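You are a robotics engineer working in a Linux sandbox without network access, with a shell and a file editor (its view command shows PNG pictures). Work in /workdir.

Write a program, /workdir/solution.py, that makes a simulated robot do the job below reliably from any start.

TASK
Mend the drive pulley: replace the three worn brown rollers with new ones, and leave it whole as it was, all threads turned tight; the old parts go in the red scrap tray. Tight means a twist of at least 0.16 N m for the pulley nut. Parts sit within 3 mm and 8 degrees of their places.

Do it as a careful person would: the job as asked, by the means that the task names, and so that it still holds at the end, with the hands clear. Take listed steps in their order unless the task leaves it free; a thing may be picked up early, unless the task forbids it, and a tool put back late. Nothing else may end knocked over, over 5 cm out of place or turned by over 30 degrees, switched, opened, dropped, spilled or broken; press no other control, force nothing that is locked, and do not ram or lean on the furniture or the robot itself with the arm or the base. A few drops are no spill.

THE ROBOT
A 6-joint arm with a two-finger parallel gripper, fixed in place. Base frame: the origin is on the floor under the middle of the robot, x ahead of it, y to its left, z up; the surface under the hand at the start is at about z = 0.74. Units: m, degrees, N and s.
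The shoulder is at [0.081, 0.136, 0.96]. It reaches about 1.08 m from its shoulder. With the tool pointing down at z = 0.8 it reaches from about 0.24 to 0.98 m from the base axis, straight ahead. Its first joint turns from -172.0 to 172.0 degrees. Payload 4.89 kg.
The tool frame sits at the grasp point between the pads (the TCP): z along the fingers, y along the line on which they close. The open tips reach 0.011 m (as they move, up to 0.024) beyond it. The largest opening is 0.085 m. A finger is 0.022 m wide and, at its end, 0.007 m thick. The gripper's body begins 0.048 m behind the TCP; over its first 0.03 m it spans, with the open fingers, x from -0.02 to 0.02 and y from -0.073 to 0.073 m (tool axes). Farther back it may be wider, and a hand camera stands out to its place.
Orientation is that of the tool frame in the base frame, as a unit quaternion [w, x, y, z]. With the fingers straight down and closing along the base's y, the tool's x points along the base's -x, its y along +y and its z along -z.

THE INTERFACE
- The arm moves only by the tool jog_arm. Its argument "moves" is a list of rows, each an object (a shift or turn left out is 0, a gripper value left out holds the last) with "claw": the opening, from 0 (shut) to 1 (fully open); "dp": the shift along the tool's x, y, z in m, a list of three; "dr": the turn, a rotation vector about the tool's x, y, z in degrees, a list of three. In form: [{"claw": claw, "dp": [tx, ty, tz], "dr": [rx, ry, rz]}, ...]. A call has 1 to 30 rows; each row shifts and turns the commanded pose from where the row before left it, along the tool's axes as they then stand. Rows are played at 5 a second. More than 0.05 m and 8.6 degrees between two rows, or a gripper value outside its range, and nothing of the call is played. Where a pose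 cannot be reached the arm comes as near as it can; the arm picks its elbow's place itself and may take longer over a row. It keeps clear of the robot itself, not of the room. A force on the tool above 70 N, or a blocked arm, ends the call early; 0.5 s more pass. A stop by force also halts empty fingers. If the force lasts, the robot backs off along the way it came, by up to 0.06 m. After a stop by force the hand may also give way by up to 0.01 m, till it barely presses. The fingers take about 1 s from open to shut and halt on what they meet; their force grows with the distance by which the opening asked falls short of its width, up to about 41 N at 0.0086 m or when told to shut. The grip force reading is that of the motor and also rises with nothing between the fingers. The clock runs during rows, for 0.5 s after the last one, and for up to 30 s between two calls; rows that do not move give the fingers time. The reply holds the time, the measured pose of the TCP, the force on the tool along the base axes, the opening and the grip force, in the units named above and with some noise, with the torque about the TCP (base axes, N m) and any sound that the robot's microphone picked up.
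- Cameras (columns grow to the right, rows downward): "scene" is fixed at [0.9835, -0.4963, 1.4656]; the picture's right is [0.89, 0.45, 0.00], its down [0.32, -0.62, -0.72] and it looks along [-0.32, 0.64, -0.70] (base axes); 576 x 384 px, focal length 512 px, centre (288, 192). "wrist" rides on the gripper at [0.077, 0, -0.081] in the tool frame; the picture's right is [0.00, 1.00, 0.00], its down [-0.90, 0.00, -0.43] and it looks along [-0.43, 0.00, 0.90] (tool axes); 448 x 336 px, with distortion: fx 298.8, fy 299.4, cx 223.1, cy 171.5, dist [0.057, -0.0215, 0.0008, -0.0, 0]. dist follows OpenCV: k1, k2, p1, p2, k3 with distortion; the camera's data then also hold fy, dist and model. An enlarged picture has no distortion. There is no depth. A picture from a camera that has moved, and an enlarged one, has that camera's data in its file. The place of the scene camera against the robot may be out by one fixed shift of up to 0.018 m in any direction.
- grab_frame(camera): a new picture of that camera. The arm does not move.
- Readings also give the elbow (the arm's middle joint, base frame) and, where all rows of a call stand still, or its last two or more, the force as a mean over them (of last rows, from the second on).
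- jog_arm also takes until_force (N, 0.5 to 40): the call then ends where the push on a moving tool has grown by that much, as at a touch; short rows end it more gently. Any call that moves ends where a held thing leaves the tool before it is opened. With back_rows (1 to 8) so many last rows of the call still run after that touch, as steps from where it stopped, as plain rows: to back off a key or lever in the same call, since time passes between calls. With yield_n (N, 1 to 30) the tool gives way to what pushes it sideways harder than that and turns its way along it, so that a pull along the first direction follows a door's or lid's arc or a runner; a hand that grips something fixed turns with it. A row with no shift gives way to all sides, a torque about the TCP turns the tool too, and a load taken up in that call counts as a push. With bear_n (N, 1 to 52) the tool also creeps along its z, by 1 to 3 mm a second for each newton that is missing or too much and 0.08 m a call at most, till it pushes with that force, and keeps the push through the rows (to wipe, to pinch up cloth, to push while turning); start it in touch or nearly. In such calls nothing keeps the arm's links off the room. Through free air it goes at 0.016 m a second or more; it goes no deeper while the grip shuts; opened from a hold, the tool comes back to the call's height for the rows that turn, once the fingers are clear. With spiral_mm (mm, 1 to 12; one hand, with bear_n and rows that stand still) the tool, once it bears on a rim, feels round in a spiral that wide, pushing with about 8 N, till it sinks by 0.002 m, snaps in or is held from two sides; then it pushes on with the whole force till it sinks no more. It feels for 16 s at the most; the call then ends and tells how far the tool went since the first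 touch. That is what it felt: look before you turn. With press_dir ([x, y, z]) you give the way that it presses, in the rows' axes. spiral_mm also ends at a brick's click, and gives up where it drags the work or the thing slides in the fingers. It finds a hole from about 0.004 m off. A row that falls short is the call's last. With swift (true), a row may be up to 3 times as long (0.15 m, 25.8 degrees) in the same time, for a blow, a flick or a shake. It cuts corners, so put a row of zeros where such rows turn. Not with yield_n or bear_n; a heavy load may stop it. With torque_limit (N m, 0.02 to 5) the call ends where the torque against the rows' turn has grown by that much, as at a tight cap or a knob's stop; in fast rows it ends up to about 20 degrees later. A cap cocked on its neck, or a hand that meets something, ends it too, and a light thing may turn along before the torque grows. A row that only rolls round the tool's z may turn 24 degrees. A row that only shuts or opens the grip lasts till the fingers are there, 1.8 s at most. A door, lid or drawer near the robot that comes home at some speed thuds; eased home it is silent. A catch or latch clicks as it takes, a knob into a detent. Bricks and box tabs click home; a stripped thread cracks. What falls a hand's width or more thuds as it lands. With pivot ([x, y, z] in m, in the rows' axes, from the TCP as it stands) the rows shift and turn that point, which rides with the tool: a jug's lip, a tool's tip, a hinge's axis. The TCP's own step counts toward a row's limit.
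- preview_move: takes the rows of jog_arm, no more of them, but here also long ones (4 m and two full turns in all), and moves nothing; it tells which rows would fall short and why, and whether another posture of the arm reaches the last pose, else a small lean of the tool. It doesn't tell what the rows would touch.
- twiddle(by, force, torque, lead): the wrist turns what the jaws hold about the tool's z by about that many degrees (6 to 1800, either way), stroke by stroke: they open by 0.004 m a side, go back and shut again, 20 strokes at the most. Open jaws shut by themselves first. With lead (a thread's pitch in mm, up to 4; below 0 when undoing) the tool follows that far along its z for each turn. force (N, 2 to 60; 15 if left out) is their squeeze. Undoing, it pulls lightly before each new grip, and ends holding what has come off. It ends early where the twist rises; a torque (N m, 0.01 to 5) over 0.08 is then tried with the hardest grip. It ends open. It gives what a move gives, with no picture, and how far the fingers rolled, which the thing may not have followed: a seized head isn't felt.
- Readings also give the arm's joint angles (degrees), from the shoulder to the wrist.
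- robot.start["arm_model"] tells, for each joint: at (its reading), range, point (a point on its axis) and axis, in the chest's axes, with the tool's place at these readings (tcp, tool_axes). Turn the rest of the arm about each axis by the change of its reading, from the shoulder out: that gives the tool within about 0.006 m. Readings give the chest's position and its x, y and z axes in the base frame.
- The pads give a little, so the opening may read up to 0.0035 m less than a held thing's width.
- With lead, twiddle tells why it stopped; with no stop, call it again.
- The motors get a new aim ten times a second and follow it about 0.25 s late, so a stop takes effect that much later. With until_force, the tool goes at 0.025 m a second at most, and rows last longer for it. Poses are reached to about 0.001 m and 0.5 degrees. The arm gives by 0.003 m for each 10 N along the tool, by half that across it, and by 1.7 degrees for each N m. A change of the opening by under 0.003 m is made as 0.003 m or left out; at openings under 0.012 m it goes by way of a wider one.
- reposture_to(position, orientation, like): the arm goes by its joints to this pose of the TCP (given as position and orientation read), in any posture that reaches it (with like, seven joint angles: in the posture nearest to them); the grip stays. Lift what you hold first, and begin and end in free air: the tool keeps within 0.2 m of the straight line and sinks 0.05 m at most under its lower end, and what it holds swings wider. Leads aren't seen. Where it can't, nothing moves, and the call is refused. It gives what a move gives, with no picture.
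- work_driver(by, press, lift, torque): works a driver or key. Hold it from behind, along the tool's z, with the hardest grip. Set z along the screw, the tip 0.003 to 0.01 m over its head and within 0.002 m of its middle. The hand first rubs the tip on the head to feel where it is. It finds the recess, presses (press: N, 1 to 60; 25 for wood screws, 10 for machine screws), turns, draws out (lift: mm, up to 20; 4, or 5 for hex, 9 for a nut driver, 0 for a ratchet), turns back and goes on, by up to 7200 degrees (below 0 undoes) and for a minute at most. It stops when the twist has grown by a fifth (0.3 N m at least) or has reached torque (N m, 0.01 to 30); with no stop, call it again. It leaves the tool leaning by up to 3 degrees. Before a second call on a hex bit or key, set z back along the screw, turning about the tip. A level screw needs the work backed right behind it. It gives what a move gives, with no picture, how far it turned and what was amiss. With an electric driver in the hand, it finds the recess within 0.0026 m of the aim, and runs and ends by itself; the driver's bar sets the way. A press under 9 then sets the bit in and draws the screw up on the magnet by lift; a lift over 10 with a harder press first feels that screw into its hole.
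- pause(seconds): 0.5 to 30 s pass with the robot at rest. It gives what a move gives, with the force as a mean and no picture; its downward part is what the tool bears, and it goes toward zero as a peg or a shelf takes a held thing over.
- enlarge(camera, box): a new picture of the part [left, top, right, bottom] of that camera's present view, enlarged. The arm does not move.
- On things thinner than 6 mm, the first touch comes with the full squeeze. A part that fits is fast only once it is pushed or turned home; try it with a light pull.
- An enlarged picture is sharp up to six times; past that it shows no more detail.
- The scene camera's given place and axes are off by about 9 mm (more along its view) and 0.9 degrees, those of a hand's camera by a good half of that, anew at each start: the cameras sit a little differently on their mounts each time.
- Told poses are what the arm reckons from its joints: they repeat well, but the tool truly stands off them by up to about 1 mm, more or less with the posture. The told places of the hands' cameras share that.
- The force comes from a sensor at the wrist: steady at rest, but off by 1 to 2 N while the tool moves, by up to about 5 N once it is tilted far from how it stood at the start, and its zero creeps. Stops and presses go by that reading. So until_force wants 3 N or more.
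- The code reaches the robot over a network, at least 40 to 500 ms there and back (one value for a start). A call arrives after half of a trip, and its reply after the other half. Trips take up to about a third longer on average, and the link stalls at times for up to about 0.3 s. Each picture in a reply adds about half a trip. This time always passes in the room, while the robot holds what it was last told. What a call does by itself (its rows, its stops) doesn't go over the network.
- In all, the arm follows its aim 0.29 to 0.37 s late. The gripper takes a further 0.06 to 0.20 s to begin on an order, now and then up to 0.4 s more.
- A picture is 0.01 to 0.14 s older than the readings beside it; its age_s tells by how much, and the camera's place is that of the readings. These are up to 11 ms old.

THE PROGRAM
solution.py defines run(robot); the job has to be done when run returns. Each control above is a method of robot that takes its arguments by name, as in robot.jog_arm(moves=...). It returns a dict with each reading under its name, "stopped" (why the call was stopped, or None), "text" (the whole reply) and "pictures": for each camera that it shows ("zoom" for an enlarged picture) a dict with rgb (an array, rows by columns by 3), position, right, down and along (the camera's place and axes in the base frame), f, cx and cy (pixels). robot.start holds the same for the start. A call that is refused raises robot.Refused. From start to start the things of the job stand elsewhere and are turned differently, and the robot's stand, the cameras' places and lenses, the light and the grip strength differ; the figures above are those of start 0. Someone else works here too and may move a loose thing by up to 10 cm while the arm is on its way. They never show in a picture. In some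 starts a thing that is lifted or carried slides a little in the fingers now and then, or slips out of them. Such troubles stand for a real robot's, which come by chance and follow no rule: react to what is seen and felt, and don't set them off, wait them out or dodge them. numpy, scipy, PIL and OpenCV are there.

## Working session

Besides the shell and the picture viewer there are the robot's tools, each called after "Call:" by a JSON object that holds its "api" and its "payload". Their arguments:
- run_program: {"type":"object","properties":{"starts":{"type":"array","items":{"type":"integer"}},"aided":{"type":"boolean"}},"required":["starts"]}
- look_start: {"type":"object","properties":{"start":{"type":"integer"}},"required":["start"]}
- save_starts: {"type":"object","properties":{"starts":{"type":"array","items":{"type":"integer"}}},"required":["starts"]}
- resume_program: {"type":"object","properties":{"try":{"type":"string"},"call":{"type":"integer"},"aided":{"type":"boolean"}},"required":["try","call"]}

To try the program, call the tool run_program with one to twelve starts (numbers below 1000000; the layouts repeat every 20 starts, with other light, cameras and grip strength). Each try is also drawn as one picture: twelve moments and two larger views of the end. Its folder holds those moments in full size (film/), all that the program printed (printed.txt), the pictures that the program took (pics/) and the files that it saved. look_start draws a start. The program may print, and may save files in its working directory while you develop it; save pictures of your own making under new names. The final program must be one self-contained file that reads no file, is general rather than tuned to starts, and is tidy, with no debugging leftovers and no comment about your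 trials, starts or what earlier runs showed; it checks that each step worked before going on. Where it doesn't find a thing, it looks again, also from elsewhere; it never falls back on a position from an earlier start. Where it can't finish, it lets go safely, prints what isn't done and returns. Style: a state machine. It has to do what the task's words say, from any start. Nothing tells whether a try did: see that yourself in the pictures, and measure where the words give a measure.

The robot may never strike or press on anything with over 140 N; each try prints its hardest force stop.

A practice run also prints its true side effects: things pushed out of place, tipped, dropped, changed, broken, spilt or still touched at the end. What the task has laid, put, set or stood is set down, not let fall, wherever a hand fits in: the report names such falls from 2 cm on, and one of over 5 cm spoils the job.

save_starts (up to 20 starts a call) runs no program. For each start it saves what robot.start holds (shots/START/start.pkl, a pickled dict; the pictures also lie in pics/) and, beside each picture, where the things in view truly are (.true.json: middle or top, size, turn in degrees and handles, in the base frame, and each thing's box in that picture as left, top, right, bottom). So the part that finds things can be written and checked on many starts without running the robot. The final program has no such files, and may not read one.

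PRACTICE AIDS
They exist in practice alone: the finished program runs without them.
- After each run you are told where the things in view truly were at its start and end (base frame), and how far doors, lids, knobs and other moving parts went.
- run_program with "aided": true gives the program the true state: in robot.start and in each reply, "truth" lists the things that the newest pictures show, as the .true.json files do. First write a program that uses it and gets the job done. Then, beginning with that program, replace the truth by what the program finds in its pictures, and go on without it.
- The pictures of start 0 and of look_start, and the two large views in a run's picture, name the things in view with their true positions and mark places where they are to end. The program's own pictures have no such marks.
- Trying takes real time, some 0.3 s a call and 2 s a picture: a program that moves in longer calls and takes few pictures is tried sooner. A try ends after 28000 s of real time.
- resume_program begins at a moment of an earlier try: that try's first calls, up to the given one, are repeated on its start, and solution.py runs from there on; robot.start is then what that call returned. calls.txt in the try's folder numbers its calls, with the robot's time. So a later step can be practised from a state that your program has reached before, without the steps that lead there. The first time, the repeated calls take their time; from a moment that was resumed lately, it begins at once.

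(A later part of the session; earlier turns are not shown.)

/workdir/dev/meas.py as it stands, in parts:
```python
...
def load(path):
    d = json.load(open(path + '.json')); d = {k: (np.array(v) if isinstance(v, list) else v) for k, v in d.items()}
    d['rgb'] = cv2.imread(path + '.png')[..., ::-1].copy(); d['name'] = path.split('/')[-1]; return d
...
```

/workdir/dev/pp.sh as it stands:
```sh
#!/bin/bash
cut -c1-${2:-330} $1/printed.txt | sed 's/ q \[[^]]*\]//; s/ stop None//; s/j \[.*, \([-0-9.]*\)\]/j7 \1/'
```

View /tmp/b.png

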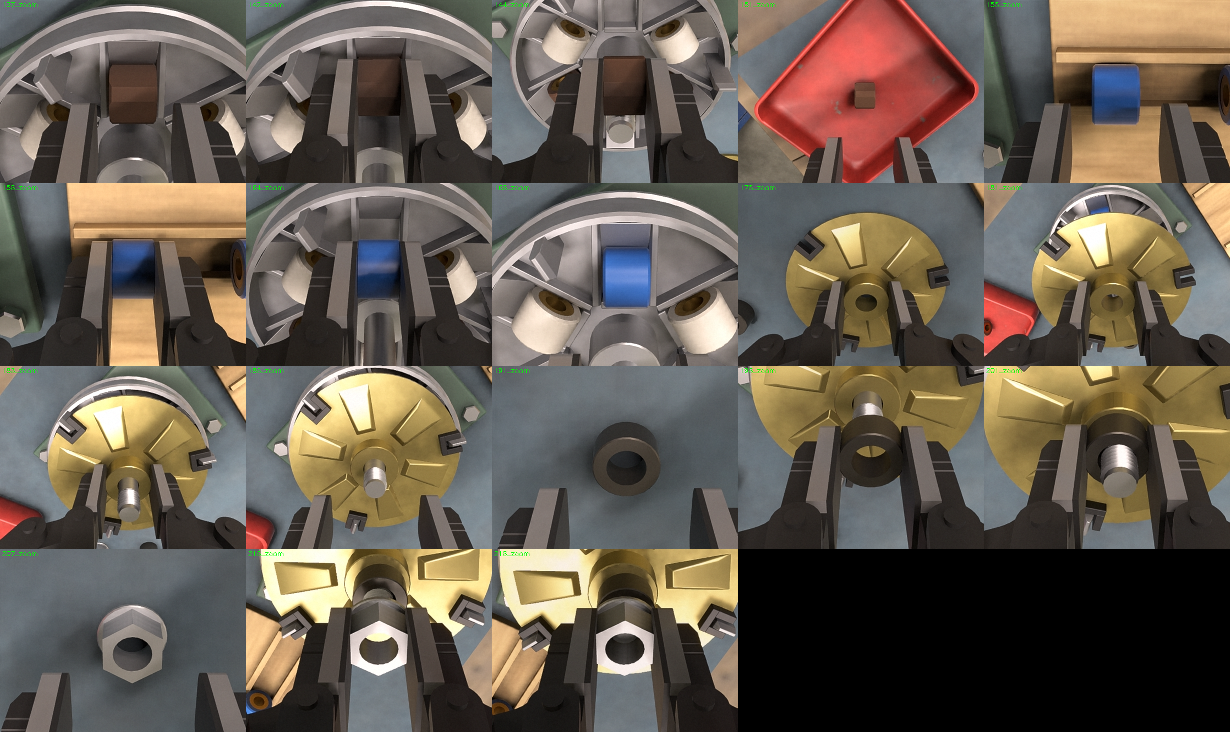

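View /tmp/c.png

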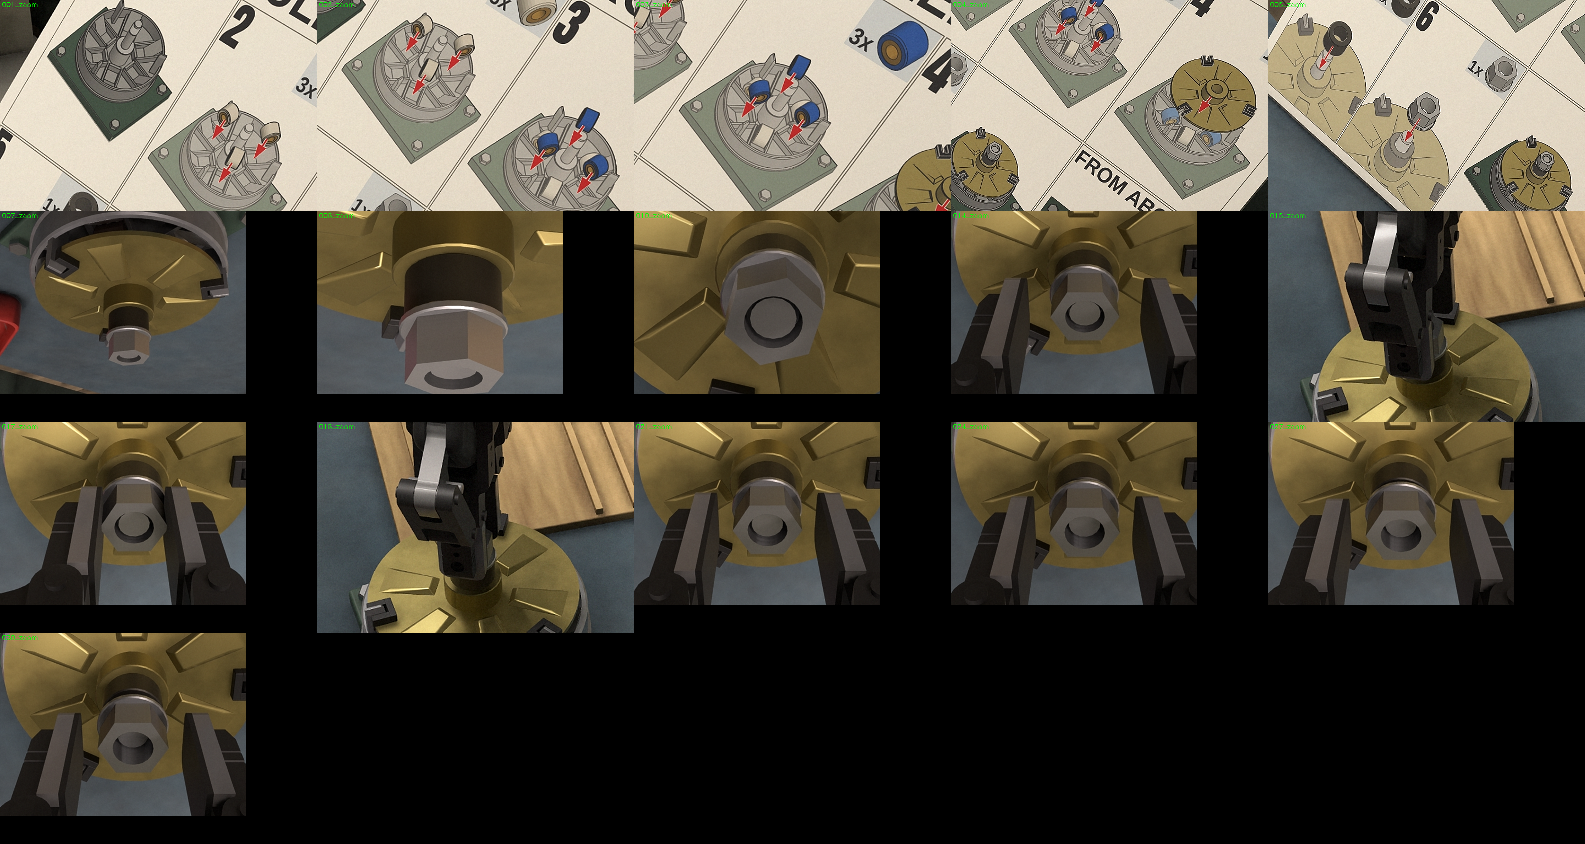

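```bash
cd /workdir; python3 - <<'E'
import pickle,numpy as np
for s in (0,7,13):
    d=pickle.load(open(f'shots/{s}/start.pkl','rb'))
    print({k:v for k,v in d.items() if k not in('pictures','text','truth')})
    print({k:(v if k!='rgb' else v.shape) for k,v in d['pictures']['wrist'].items()})
print({tuple(pickle.load(open(f'shots/{s}/start.pkl','rb'))['chest position']) for s in range(20)})
E
dev/pp.sh runs/008_start0 230 | tail -22; dev/pp.sh runs/009_start0 200 | grep -E 'turned|tight' 
```

```text
{'stopped': None, 'time': 0.0, 'position': [0.5577, 0.058, 1.0454], 'orientation': [0.0, 0.0, 1.0, 0.0], 'force': [0.0, 0.0, 0.0], 'torque': [0.0, 0.0, 0.0], 'gripper_width': 0.0851, 'gripper_force': 0.1, 'joint angles': [-8.9, 0.4, 0.0, 104.0, 104.5, 90.0, -8.9], 'elbow': [0.0642, 0.0058, 1.3851], 'chest position': [-0.0, 0.0001, 0.9598], 'chest axes': [[1.0, 0.0, 0.0], [0.0, 1.0, 0.0], [0.0, 0.0, 1.0]], 'arm_model': {'at': [-8.87, 0.43, 0.0, 104.0, 104.47, 89.99, -8.85], 'range': [[-170.0, 170.0], [-95.0, 112.0], [0.0, 0.0], [2.0, 164.0], [-66.0, 273.0], [-170.0, 170.0], [-175.0, 175.0]], 'point': [[0.06, 0.0, 0.0], [0.0813, 0.1363, 0.0], [0.0813, 0.1363, 0.0], [0.0642, 0.0064, 0.425], [0.4393, -0.0521, 0.3273], [0.4589, 0.0734, 0.3273], [0.5578, 0.0579, 0.2274]], 'axis': [[0.0, 0.0, 1.0], [0.1542, 0.988, 0.0], [0.0, 0.0, 0.0], [0.1542, 0.988, 0.0], [-0.1542, -0.988, 0.0], [-0.988, 0.1542, -0.0007], [0.0008, 0.0001, -1.0]], 'slides': [False, False, False, False, False, False, False], 'tcp': [0.5579, 0.058, 0.0854], 'tool_axes': [[-1.0, 0.0004, -0.0008], [0.0004, 1.0, 0.0001], [0.0008, 0.0001, -1.0]]}}
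{'position': array([0.481 , 0.0591, 1.127 ]), 'right': array([ 9.e-04,  1.e+00, -5.e-04]), 'down': array([ 9.030e-01, -5.000e-04,  4.298e-01]), 'along': array([ 4.298e-01, -8.000e-04, -9.030e-01]), 'f': 298.8, 'cx': 223.1, 'cy': 171.5, 'fy': 299.4, 'dist': array([ 0.057 , -0.0215,  0.0008, -0.    ,  0.    ]), 'model': 'radial', 'age_s': 0.095, 'rgb': (336, 448, 3)}
{'stopped': None, 'time': 0.0, 'position': [0.545, -0.2433, 1.0466], 'orientation': [0.0, 0.0, 1.0, -0.001], 'force': [0.0, 0.0, 0.0], 'torque': [0.0, 0.0, 0.0], 'gripper_width': 0.0852, 'gripper_force': 0.1, 'joint angles': [-40.9, 6.1, 0.0, 97.8, 104.0, 90.0, -40.9], 'elbow': [0.0991, -0.0239, 1.383], 'chest position': [0.0001, 0.0001, 0.9599], 'chest axes': [[1.0, 0.0004, 0.0], [-0.0004, 1.0, 0.0], [0.0, 0.0, 1.0]], 'arm_model': {'at': [-40.94, 6.09, 0.0, 97.82, 103.96, 90.04, -40.95], 'range': [[-170.0, 170.0], [-95.0, 112.0], [0.0, 0.0], [2.0, 164.0], [-66.0, 273.0], [-170.0, 170.0], [-175.0, 175.0]], 'point': [[0.06, 0.0, 0.0], [0.1504, 0.1042, 0.0], [0.1504, 0.1042, 0.0], [0.0986, -0.0242, 0.4226], [0.3861, -0.2736, 0.3284], [0.4693, -0.1777, 0.3284], [0.5448, -0.2433, 0.2285]], 'axis': [[0.0, 0.0, 1.0], [0.6553, 0.7554, 0.0], [0.0, 0.0, 0.0], [0.6553, 0.7554, 0.0], [-0.6553, -0.7554, 0.0], [-0.7554, 0.6553, -0.001], [0.0003, -0.0012, -1.0]], 'slides': [False, False, False, False, False, False, False], 'tcp': [0.5449, -0.2435, 0.0864], 'tool_axes': [[-1.0, -0.0001, -0.0003], [-0.0001, 1.0, -0.0012], [0.0003, -0.0012, -1.0]]}}
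{'position': array([ 0.468 , -0.2443,  1.1283]), 'right': array([ 0.0017,  1.    , -0.001 ]), 'down': array([ 0.9027, -0.0011,  0.4303]), 'along': array([ 0.4303, -0.0017, -0.9027]), 'f': 298.8, 'cx': 223.1, 'cy': 171.5, 'fy': 299.4, 'dist': array([ 0.057 , -0.0215,  0.0008, -0.    ,  0.    ]), 'model': 'radial', 'age_s': 0.042, 'rgb': (336, 448, 3)}
{'stopped': None, 'time': 0.0, 'position': [0.4059, -0.3294, 1.0331], 'orientation': [0.0, 0.0, 1.0, 0.0], 'force': [0.0, 0.0, 0.0], 'torque': [0.0, 0.0, 0.0], 'gripper_width': 0.0853, 'gripper_force': 0.1, 'joint angles': [-59.9, -2.4, 0.0, 108.7, 106.2, 90.0, -59.9], 'elbow': [0.0571, 0.0191, 1.385], 'chest position': [-0.0001, -0.0001, 0.96], 'chest axes': [[1.0, 0.0, 0.0], [0.0, 1.0, 0.0], [0.0, 0.0, 1.0]], 'arm_model': {'at': [-59.91, -2.44, 0.0, 108.67, 106.24, 89.97, -59.92], 'range': [[-170.0, 170.0], [-95.0, 112.0], [0.0, 0.0], [2.0, 164.0], [-66.0, 273.0], [-170.0, 170.0], [-175.0, 175.0]], 'point': [[0.06, 0.0, 0.0], [0.1794, 0.0692, 0.0], [0.1794, 0.0692, 0.0], [0.057, 0.0192, 0.4246], [0.2457, -0.3065, 0.315], [0.3556, -0.2428, 0.315], [0.4058, -0.3293, 0.215]], 'axis': [[0.0, 0.0, 1.0], [0.8652, 0.5014, 0.0], [0.0, 0.0, 0.0], [0.8652, 0.5014, 0.0], [-0.8652, -0.5014, 0.0], [-0.5014, 0.8652, -0.0002], [0.0005, 0.0001, -1.0]], 'slides': [False, False, False, False, False, False, False], 'tcp': [0.4058, -0.3293, 0.073], 'tool_axes': [[-1.0, -0.0002, -0.0005], [-0.0002, 1.0, 0.0001], [0.0005, 0.0001, -1.0]]}}
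{'position': array([ 0.3283, -0.3303,  1.1146]), 'right': array([-1.1e-03,  1.0e+00,  4.0e-04]), 'down': array([9.027e-01, 8.000e-04, 4.303e-01]), 'along': array([ 4.303e-01,  8.000e-04, -9.027e-01]), 'f': 298.8, 'cx': 223.1, 'cy': 171.5, 'fy': 299.4, 'dist': array([ 0.057 , -0.0215,  0.0008, -0.    ,  0.    ]), 'model': 'radial', 'age_s': 0.021, 'rgb': (336, 448, 3)}
{(-0.0001, 0.0001, 0.9601), (-0.0001, -0.0002, 0.9601), (-0.0002, 0.0, 0.96), (-0.0, 0.0001, 0.96), (0.0, 0.0002, 0.9597), (0.0, 0.0, 0.96), (0.0001, 0.0001, 0.9599), (0.0, -0.0001, 0.9598), (0.0001, 0.0001, 0.96), (0.0, -0.0001, 0.9599), (0.0, 0.0002, 0.96), (-0.0, -0.0001, 0.9601), (-0.0001, -0.0001, 0.96), (-0.0001, -0.0002, 0.9599), (-0.0, 0.0001, 0.9598), (0.0002, 0.0001, 0.96)}
STOP stopped in row 25: the force on the tool changed by as much as was asked; the commanded pose now lies on the row's line, as far along as the tool got
plate down t 217.9 p [0.6473, 0.0529, 0.826] cmd [0.6473 0.0529 0.826 ] F [0.1, 0.1, 0.0] T [0.0, 0.0, -0.02] w 0.0268 gf 40.4 j7 -8.0 stop stopped in row 25: the forc
   truth [([0.647, 0.053, 0.804], -45.0, 0)]
   truth [([0.647, 0.053, 0.804], -45.0, 0)]
  before fine t 223.2 p [0.7996, 0.08, 0.8009] cmd [0.7995 0.0805 0.8   ] F [0.5, 0.0, 0.0] T [0.0, 0.06, 0.01] w 0.0336 gf 0.0 j7 -4.4
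   truth [([0.799, 0.081, 0.746], -45.0, 0)]
grip spacer t 228.0 p [0.8002, 0.0802, 0.7673] cmd [0.7995 0.0805 0.7665] F [0.0, -0.3, 0.6] T [-0.02, -0.03, -0.01] w 0.0213 gf 40.9 j7 -4.1
  before fine t 232.3 p [0.6475, 0.0525, 0.865] cmd [0.6473 0.0529 0.865 ] F [0.2, 0.2, -0.1] T [-0.05, 0.02, 0.01] w 0.0213 gf 40.7 j7 -8.0
over t 233.4 p [0.6479, 0.0538, 0.8653] cmd [0.6473 0.0529 0.865 ] F [0.0, 0.2, 0.1] T [-0.04, -0.01, 0.01] w 0.0213 gf 40.8 j7 -7.9
   truth [([0.647, 0.054, 0.844], -45.0, 0)]
STOP stopped in row 17: the force on the tool changed by as much as was asked; the commanded pose now lies on the row's line, as far along as the tool got
spacer down t 237.4 p [0.6477, 0.0522, 0.8385] cmd [0.6477 0.0522 0.8385] F [0.4, 0.0, 0.8] T [0.0, 0.01, 0.0] w 0.0213 gf 40.9 j7 -8.1 stop stopped in row 17: the 
   truth [([0.646, 0.052, 0.817], -45.0, 0)]
  before fine t 242.5 p [0.8007, 0.0196, 0.8004] cmd [0.8003 0.0197 0.8   ] F [0.6, 0.4, 0.2] T [-0.06, 0.08, 0.02] w 0.0344 gf 0.1 j7 -8.9
   truth [([0.8, 0.02, 0.746], 30.0, 0)]
grip nut t 247.4 p [0.8007, 0.0196, 0.7663] cmd [0.8003 0.0197 0.767 ] F [0.5, 0.3, 1.3] T [-0.04, 0.04, 0.01] w 0.0188 gf 40.4 j7 -8.9
  before fine t 254.0 p [0.6475, 0.053, 0.8661] cmd [0.6473 0.0529 0.866 ] F [0.0, -0.5, -0.1] T [0.06, -0.01, 0.01] w 0.0188 gf 40.7 j7 -168.2
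over t 255.1 p [0.6474, 0.053, 0.8657] cmd [0.6473 0.0529 0.866 ] F [0.2, 0.1, 0.0] T [-0.02, 0.01, 0.01] w 0.0188 gf 40.4 j7 -168.3
   truth [([0.647, 0.053, 0.846], -170.0, 0)]
STOP stopped in row 12: the force on the tool changed by as much as was asked; the commanded pose now lies on the row's line, as far along as the tool got
nut down t 258.1 p [0.6471, 0.0531, 0.8569] cmd [0.6471 0.0531 0.8569] F [0.5, 0.4, 0.2] T [-0.06, 0.01, 0.0] w 0.0188 gf 41.4 j7 -168.2 stop stopped in row 1
   truth [([0.647, 0.053, 0.837], -170.0, 0)]
turned t 280.9 p [0.647, 0.0527, 0.8545] cmd [0.6473 0.0529 0.8548] F [1.7, -2.1, 2.1] T [-0.09, 0.02, 0.02] w 0.0188 gf 40.9 j [-8.0, 24.1, 0.0, 105.8, 129.8, 90.0, 132.
turned t 292.0 p [0.647, 0.0525, 0.8537] cmd [0.6473 0.0529 0.8538] F [1.6, -2.3, 2.5] T [-0.01, 0.01, 0.03] w 0.0188 gf 40.4 j7 132.2
turned t 302.2 p [0.647, 0.0525, 0.8527] cmd [0.6473 0.0529 0.8527] F [0.1, -1.7, 5.1] T [0.0, 0.02, 0.02] w 0.0188 gf 40.8 j7 132.3
turned t 313.1 p [0.6471, 0.0523, 0.8513] cmd [0.6473 0.0529 0.8517] F [-0.8, -2.2, 4.4] T [0.06, 0.08, 0.02] w 0.0188 gf 40.9 j [-8.1, 24.3, 0.0, 106.0, 130.4, 89.9, 131.9
turned t 323.9 p [0.647, 0.0526, 0.8503] cmd [0.6473 0.0529 0.8507] F [-0.1, -1.8, 3.3] T [-0.01, 0.11, 0.02] w 0.0188 gf 40.9 j [-8.1, 24.5, 0.0, 106.0, 130.4, 89.9, 132.
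turned t 334.6 p [0.6473, 0.0527, 0.8494] cmd [0.6473 0.0529 0.8496] F [-0.7, -1.9, 6.2] T [-0.03, 0.07, 0.03] w 0.0188 gf 40.4 j [-8.0, 24.6, 0.0, 106.0, 130.5, 89.9, 13
turned t 342.9 p [0.6477, 0.0529, 0.8461] cmd [0.6477 0.0529 0.8461] F [0.7, 0.0, 0.8] T [-0.12, 0.04, -0.04] w 0.0232 gf 40.4 j [-8.0, 25.0, 0.0, 105.9, 130.5, 89.8, 
tight t 344.8 p [0.6477, 0.0529, 0.846] cmd [0.6477 0.0529 0.8461] F [0.0, 0.1, 0.1] T [-0.03, -0.02, 0.04] w 0.0232 gf 40.9 j [-8.0, 25.0, 0.0, 105.9, 130.5, 89.8, -9
tight t 346.5 p [0.6477, 0.0529, 0.846] cmd [0.6477 0.0529 0.8461] F [0.1, 0.5, -0.2] T [-0.08, -0.01, 0.07] w 0.0232 gf 41.1 j [-8.1, 25.0, 0.0, 105.9, 130.5, 89.8, -
tight t 348.2 p [0.6477, 0.0529, 0.846] cmd [0.6477 0.0529 0.8461] F [0.0, 0.4, 0.0] T [-0.07, 0.0, 0.08] w 0.0232 gf 41.4 j [-8.1, 25.0, 0.0, 105.9, 130.5, 89.8, -92.
tight t 349.9 p [0.6477, 0.0529, 0.846] cmd [0.6477 0.0529 0.8461] F [0.4, 0.4, 0.2] T [-0.08, 0.03, 0.09] w 0.0232 gf 40.9 j [-8.1, 25.0, 0.0, 105.9, 130.5, 89.8, -89
```

```bash
cd /workdir; df -h . | tail -1; cat runs/007_start0/pics/155_zoom.json; echo; grep -n "enlarge" runs/007_start0/calls.txt | sed -n 1,14p | cut -c1-200; grep -h -i -B2 -A3 "STOP\|left" runs/006_start0/printed.txt runs/007_start0/printed.txt | cut -c1-260 | head -40; python3 - <<'E'
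import json,numpy as np
for s in range(20):
    T=json.load(open(f'/workdir/shots/{s}/pics/000_scene.true.json'))['things']
    P=[t for t in T if t['name']=='ramp plate'][0]; c=np.array(P['centre'][:2]); a=np.radians(P['yaw']); R=np.array([[np.cos(a),np.sin(a)],[-np.sin(a),np.cos(a)]])
    loc=lambda t: tuple(int(v) for v in np.round(R@(np.array(t['centre'][:2])-c)*1000))
    print(s,c,'r',int(np.hypot(c[0]-.06,c[1])*1000),P['yaw'],'blue',[loc(t) for t in T if t['name']=='new blue roller'],'tray',[(loc(t),int(np.hypot(t['centre'][0]-.06,t['centre'][1])*1000)) for t in T if t['name']=='red scrap tray' and 'centre' in t])
E
```

```text
/dev/vda        252G  1.5G   80G   2% /
{"position": [0.6469, 0.0523, 0.9999], "right": [0.0001, 1.0, 0.001], "down": [1.0, -0.0001, 0.0017], "along": [0.0017, 0.001, -1.0], "f": 1404.2, "cx": 226.5, "cy": 166.5, "age_s": 0.096}
28:28 58.8 s enlarge
35:35 70.9 s enlarge
42:42 84.4 s enlarge
49:49 98.0 s enlarge
66:66 116.6 s enlarge
69:69 119.3 s enlarge
73:73 125.4 s enlarge
79:79 132.6 s enlarge
82:82 135.5 s enlarge
87:87 143.7 s enlarge
90:90 147.8 s enlarge
99:99 158.1 s enlarge
100:100 158.2 s enlarge
102:102 159.8 s enlarge
dict_keys(['stopped', 'text', 'taken', 'truth', 'pictures'])
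still t 100.7 p [0.6476, 0.0527, 0.8838] cmd [0.6476 0.0527 0.8837] q [0.001, 0.991, -0.132, -0.001] F [0.3, 0.5, -0.2] T [-0.07, 0.04, -0.03] w 0.0188 gf 40.8 j [-7.9, 21.7, 0.0, 104.1, 125.6, 90.1, -172.8] stop None
still t 101.6 p [0.6477, 0.0527, 0.8838] cmd [0.6476 0.0527 0.8837] q [0.001, 0.991, -0.132, -0.001] F [0.2, 0.4, 0.0] T [-0.06, 0.03, -0.02] w 0.0188 gf 40.6 j [-7.9, 21.7, 0.0, 104.1, 125.6, 90.1, -172.8] stop None
still t 102.6 p [0.6476, 0.0527, 0.8838] cmd [0.6476 0.0527 0.8837] q [0.001, 0.991, -0.132, -0.001] F [0.2, 0.2, -0.1] T [-0.03, 0.02, -0.02] w 0.0188 gf 40.8 j [-7.9, 21.7, 0.0, 104.1, 125.6, 90.1, -172.8] stop None
still t 103.5 p [0.6477, 0.0527, 0.8838] cmd [0.6476 0.0527 0.8837] q [0.001, 0.991, -0.132, -0.001] F [0.0, 0.4, -0.2] T [-0.06, -0.01, -0.02] w 0.0188 gf 41.3 j [-7.9, 21.7, 0.0, 104.1, 125.6, 90.1, -172.8] stop None
over t 108.8 p [0.8002, 0.0196, 0.7848] cmd [0.8   0.02  0.785] q [0.0, 0.0, 1.0, 0.0] F [0.3, 0.3, 0.2] T [-0.05, 0.03, 0.02] w 0.0188 gf 40.6 j [-8.9, 46.5, 0.0, 78.7, 125.2, 90.0, -8.9] stop None
touch t 111.0 p [0.8004, 0.0197, 0.77] cmd [0.8004 0.0197 0.77  ] q [0.0, 0.0, 1.0, 0.0] F [0.3, -0.2, 0.3] T [0.01, 0.02, 0.01] w 0.0188 gf 40.6 j [-8.9, 47.7, 0.0, 79.0, 126.7, 90.0, -8.9] stop stopped in row 8: the force on the tool changed by as much as wa
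still t 112.1 p [0.8004, 0.0197, 0.77] cmd [0.8004 0.0197 0.77  ] q [0.0, 0.0, 1.0, 0.0] F [0.2, 0.1, 0.5] T [-0.02, 0.01, 0.0] w 0.0188 gf 41.1 j [-8.9, 47.7, 0.0, 79.0, 126.6, 90.0, -8.9] stop None
still t 113.2 p [0.8004, 0.0197, 0.77] cmd [0.8004 0.0197 0.77  ] q [0.0, 0.0, 1.0, 0.0] F [0.1, 0.0, 0.4] T [-0.01, 0.0, 0.01] w 0.0188 gf 40.8 j [-8.9, 47.7, 0.0, 79.0, 126.6, 90.0, -8.9] stop None
still t 114.3 p [0.8004, 0.0197, 0.77] cmd [0.8004 0.0197 0.77  ] q [0.0, 0.0, 1.0, 0.0] F [0.0, 0.2, 0.5] T [-0.04, -0.02, 0.01] w 0.0188 gf 40.9 j [-8.9, 47.7, 0.0, 79.0, 126.6, 90.0, -8.9] stop None
open t 115.4 p [0.8004, 0.0197, 0.77] cmd [0.8004 0.0197 0.77  ] q [0.0, 0.0, 1.0, 0.0] F [0.0, 0.1, 0.6] T [-0.02, -0.02, 0.01] w 0.034 gf 0.0 j [-8.9, 47.7, 0.0, 79.0, 126.6, 90.0, -8.9] stop None
[{'name': 'pulley nut', 'centre': [0.8, 0.02, 0.746], 'size': [0.024, 0.024, 0.013], 'yaw': 30.0, 'tilt': 0, 'foot_top_z': [0.74, 0.753]}]
at t 121.6 p [0.6475, 0.0529, 0.8371] cmd [0.6472 0.0529 0.837 ] q [0.0, 0.0, 1.0, 0.0] F [0.5, 0.1, 0.2] T [-0.03, 0.08, 0.01] w 0.034 gf 0.1 j [-8.0, 25.7, 0.0, 106.5, 132.2, 90.0, -8.0] stop None
grip t 123.1 p [0.6474, 0.0529, 0.8371] cmd [0.6472 0.0529 0.837 ] q [0.0, 0.0, 1.0, 0.0] F [0.2, -0.2, 0.5] T [0.01, 0.03, 0.01] w 0.0213 gf 40.6 j [-8.0, 25.7, 0.0, 106.5, 132.2, 90.0, -8.0] stop None
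up t 125.3 p [0.6474, 0.0525, 0.8754] cmd [0.6472 0.0529 0.875 ] q [0.0, 0.0, 1.0, 0.0] F [0.1, 0.1, -0.3] T [0.0, 0.01, -0.02] w 0.0213 gf 40.6 j [-8.0, 22.3, 0.0, 104.7, 127.0, 90.0, -8.0] stop None
[{'name': 'spacer ring', 'centre': [0.647, 0.052, 0.855], 'size': [0.022, 0.022, 0.012], 'yaw': -45.0, 'tilt': 0, 'foot_top_z': [0.849, 0.861]}]
touch t 130.4 p [0.7997, 0.0803, 0.7639] cmd [0.7997 0.0803 0.7639] q [-0.002, 0.0, 1.0, -0.001] F [0.6, 0.4, 1.4] T [-0.06, 0.04, 0.01] w 0.0 gf 31.9 j [-4.2, 48.6, 0.0, 78.2, 126.5, 90.1, -4.2] stop stopped in row 10: the force on the tool changed by as much
open t 131.9 p [0.7997, 0.0803, 0.7639] cmd [0.7997 0.0803 0.7639] q [-0.002, 0.0, 1.0, -0.001] F [0.6, 0.0, 0.6] T [0.0, 0.07, 0.01] w 0.038 gf 0.0 j [-4.2, 48.6, 0.0, 78.2, 126.5, 90.1, -4.2] stop None
[{'name': 'spacer ring', 'centre': [0.735, 0.052, 0.746], 'size': [0.022, 0.022, 0.012], 'yaw': -60.0, 'tilt': 180, 'foot_top_z': [0.74, 0.752]}]
tips on plate t 141.2 p [0.6473, 0.0528, 0.8219] cmd [0.6473 0.0528 0.8219] q [-0.002, 0.0, 1.0, 0.0] F [0.1, -0.2, 0.7] T [0.04, -0.01, 0.02] w 0.038 gf 0.4 j [-8.0, 27.3, 0.0, 107.0, 134.0, 90.1, -8.0] stop stopped in row 12: the force on the tool changed by
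at t 142.5 p [0.6473, 0.0529, 0.8238] cmd [0.6472 0.0529 0.8244] q [-0.003, 0.0, 1.0, -0.001] F [0.1, -0.1, 0.0] T [0.02, 0.01, 0.0] w 0.038 gf 0.1 j [-7.9, 27.1, 0.0, 106.9, 133.7, 90.1, -8.0] stop None
grip t 144.0 p [0.6473, 0.053, 0.8238] cmd [0.6472 0.0529 0.8244] q [-0.003, 0.0, 1.0, -0.001] F [0.2, 0.1, 0.3] T [0.03, 0.02, 0.0] w 0.0268 gf 40.7 j [-7.9, 27.1, 0.0, 106.9, 133.7, 90.1, -8.0] stop None
up t 148.0 p [0.6468, 0.0529, 0.8851] cmd [0.6472 0.0529 0.885 ] q [-0.003, 0.0, 1.0, -0.001] F [0.5, 0.2, -2.2] T [-0.03, 0.07, -0.03] w 0.0268 gf 40.7 j [-8.0, 21.5, 0.0, 104.0, 125.3, 90.1, -8.0] stop None
[{'name': 'ramp plate', 'centre': [0.646, 0.053, 0.865], 'size': [0.103, 0.103, 0.014], 'yaw': -45.0, 'tilt': 0, 'foot_top_z': [0.858, 0.872]}]
touch t 153.5 p [0.78, 0.1701, 0.7675] cmd [0.78   0.1701 0.7675] q [-0.003, 0.0, 1.0, -0.001] F [0.1, 0.0, -1.7] T [0.0, 0.02, 0.02] w 0.0268 gf 41.0 j [2.9, 47.9, 0.0, 78.9, 126.5, 90.0, 2.8] stop stopped in row 9: the force on the tool changed by as much as
open t 154.8 p [0.78, 0.17, 0.7676] cmd [0.78   0.1701 0.7675] q [-0.003, 0.0, 1.0, -0.001] F [0.3, 0.1, 0.4] T [-0.01, 0.03, 0.01] w 0.0428 gf 0.1 j [2.9, 47.9, 0.0, 78.9, 126.5, 90.0, 2.8] stop None
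[{'name': 'ramp plate', 'centre': [0.779, 0.17, 0.747], 'size': [0.103, 0.103, 0.014], 'yaw': -45.0, 'tilt': 0, 'foot_top_z': [0.74, 0.754]}]
[{'name': 'white roller', 'centre': [0.677, 0.061, 0.786], 'size': [0.02, 0.02, 0.015], 'yaw': 15.0, 'tilt': 90, 'foot_top_z': [0.776, 0.796]}, {'name': 'white roller', 'centre': [0.625, 0.075, 0.786], 'size': [0.02, 0.02, 0.015], 'yaw': 135.0, 'tilt': 90, 'fo
top t 160.1 p [0.6976, 0.0534, 0.8899] cmd [0.6972 0.0529 0.89  ] q [-0.22, -0.001, 0.976, -0.003] F [0.5, 1.1, -1.2] T [-0.14, 0.17, 0.07] w 0.0851 gf 0.0 j [-6.1, 39.9, 0.0, 70.1, 84.8, 93.0, -5.5] stop None
--
dict_keys(['stopped', 'text', 'taken', 'truth', 'pictures'])
claw t 255.6 p [0.566, 0.1993, 0.9834] cmd [0.5666 0.199  0.9845] q [-0.001, 0.001, 1.0, -0.002] F [0.5, -0.4, -0.1] T [0.07, 0.06, 0.0] w 0.0851 gf 0.0 j [7.3, 9.1, 0.0, 104.0, 112.9, 90.1, 7.4] stop None
claw t 257.4 p [0.566, 0.1993, 0.9834] cmd [0.5666 0.199  0.9845] q [-0.001, 0.001, 1.0, -0.002] F [0.4, -0.4, 0.1] T [0.06, 0.04, 0.0] w 0.0428 gf 0.0 j [7.3, 9.1, 0.0, 104.0, 112.9, 90.1, 7.4] stop None
claw t 258.8 p [0.566, 0.1993, 0.9834] cmd [0.5666 0.199  0.9845] q [-0.001, 0.001, 1.0, -0.002] F [0.5, -0.4, 0.0] T [0.07, 0.05, 0.0] w 0.0256 gf 0.2 j [7.3, 9.1, 0.0, 104.0, 112.9, 90.1, 7.4] stop None
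claw t 260.2 p [0.566, 0.1993, 0.9834] cmd [0.5666 0.199  0.9845] q [-0.001, 0.001, 1.0, -0.002] F [0.6, -0.5, -0.1] T [0.07, 0.07, 0.01] w 0.0 gf 32.6 j [7.3, 9.1, 0.0, 104.0, 112.9, 90.1, 7.4] stop None
0 [0.647 0.053] r 589 -45.0 blue [(-197, 25), (-153, 21), (-109, 17)] tray [((204, -30), 718)]
1 [ 0.645 -0.52 ] r 782 -90.0 blue [(-187, 107), (-143, 106), (-99, 106)] tray []
2 [ 0.545 -0.57 ] r 748 -90.0 blue [(-216, 12), (-172, 15), (-128, 18)] tray []
3 [ 0.495 -0.42 ] r 604 -90.0 blue [(-165, 96), (-121, 96), (-77, 96)] tray [((145, 46), 742)]
4 [ 0.645 -0.57 ] r 816 -90.0 blue [(-221, 63), (-184, 40), (-146, 17)] tray []
5 [ 0.545 -0.37 ] r 610 -90.0 blue [(-197, 23), (-154, 10), (-112, -3)] tray [((150, -67), 667)]
6 [ 0.645 -0.52 ] r 782 -90.0 blue [(-115, 108), (-72, 115), (-29, 123)] tray [((-162, -51), 642)]
7 [ 0.545 -0.52 ] r 711 -90.0 blue [(-241, -6), (-197, -9), (-153, -11)] tray []
8 [ 0.495 -0.57 ] r 717 -90.0 blue [(-213, 30), (-175, 8), (-137, -14)] tray []
9 [ 0.645 -0.47 ] r 750 -90.0 blue [(-237, 141), (-198, 120), (-159, 100)] tray []
10 [ 0.545 -0.37 ] r 610 -90.0 blue [(-245, 15), (-201, 8), (-157, 2)] tray [((158, 19), 729)]
11 [ 0.545 -0.47 ] r 675 -90.0 blue [(-202, -10), (-158, -6), (-115, -2)] tray []
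12 [0.682 0.088] r 628 -45.0 blue [(-134, 59), (-93, 74), (-52, 90)] tray []
13 [ 0.695 -0.42 ] r 761 -90.0 blue [(-195, -22), (-151, -23), (-107, -24)] tray []
14 [ 0.545 -0.42 ] r 641 -90.0 blue [(-254, 20), (-210, 16), (-166, 13)] tray []
15 [0.753 0.159] r 711 -45.0 blue [(-218, -33), (-175, -24), (-133, -14)] tray [((36, -118), 636)]
16 [ 0.495 -0.47 ] r 640 -90.0 blue [(-133, 59), (-95, 82), (-58, 105)] tray []
17 [ 0.695 -0.52 ] r 820 -90.0 blue [(-103, 86), (-59, 90), (-15, 93)] tray []
18 [ 0.123 -0.788] r 790 -135.0 blue [(-234, 9), (-190, 2), (-147, -6)] tray []
19 [ 0.545 -0.37 ] r 610 -90.0 blue [(-204, -8), (-160, -15), (-117, -22)] tray []
```

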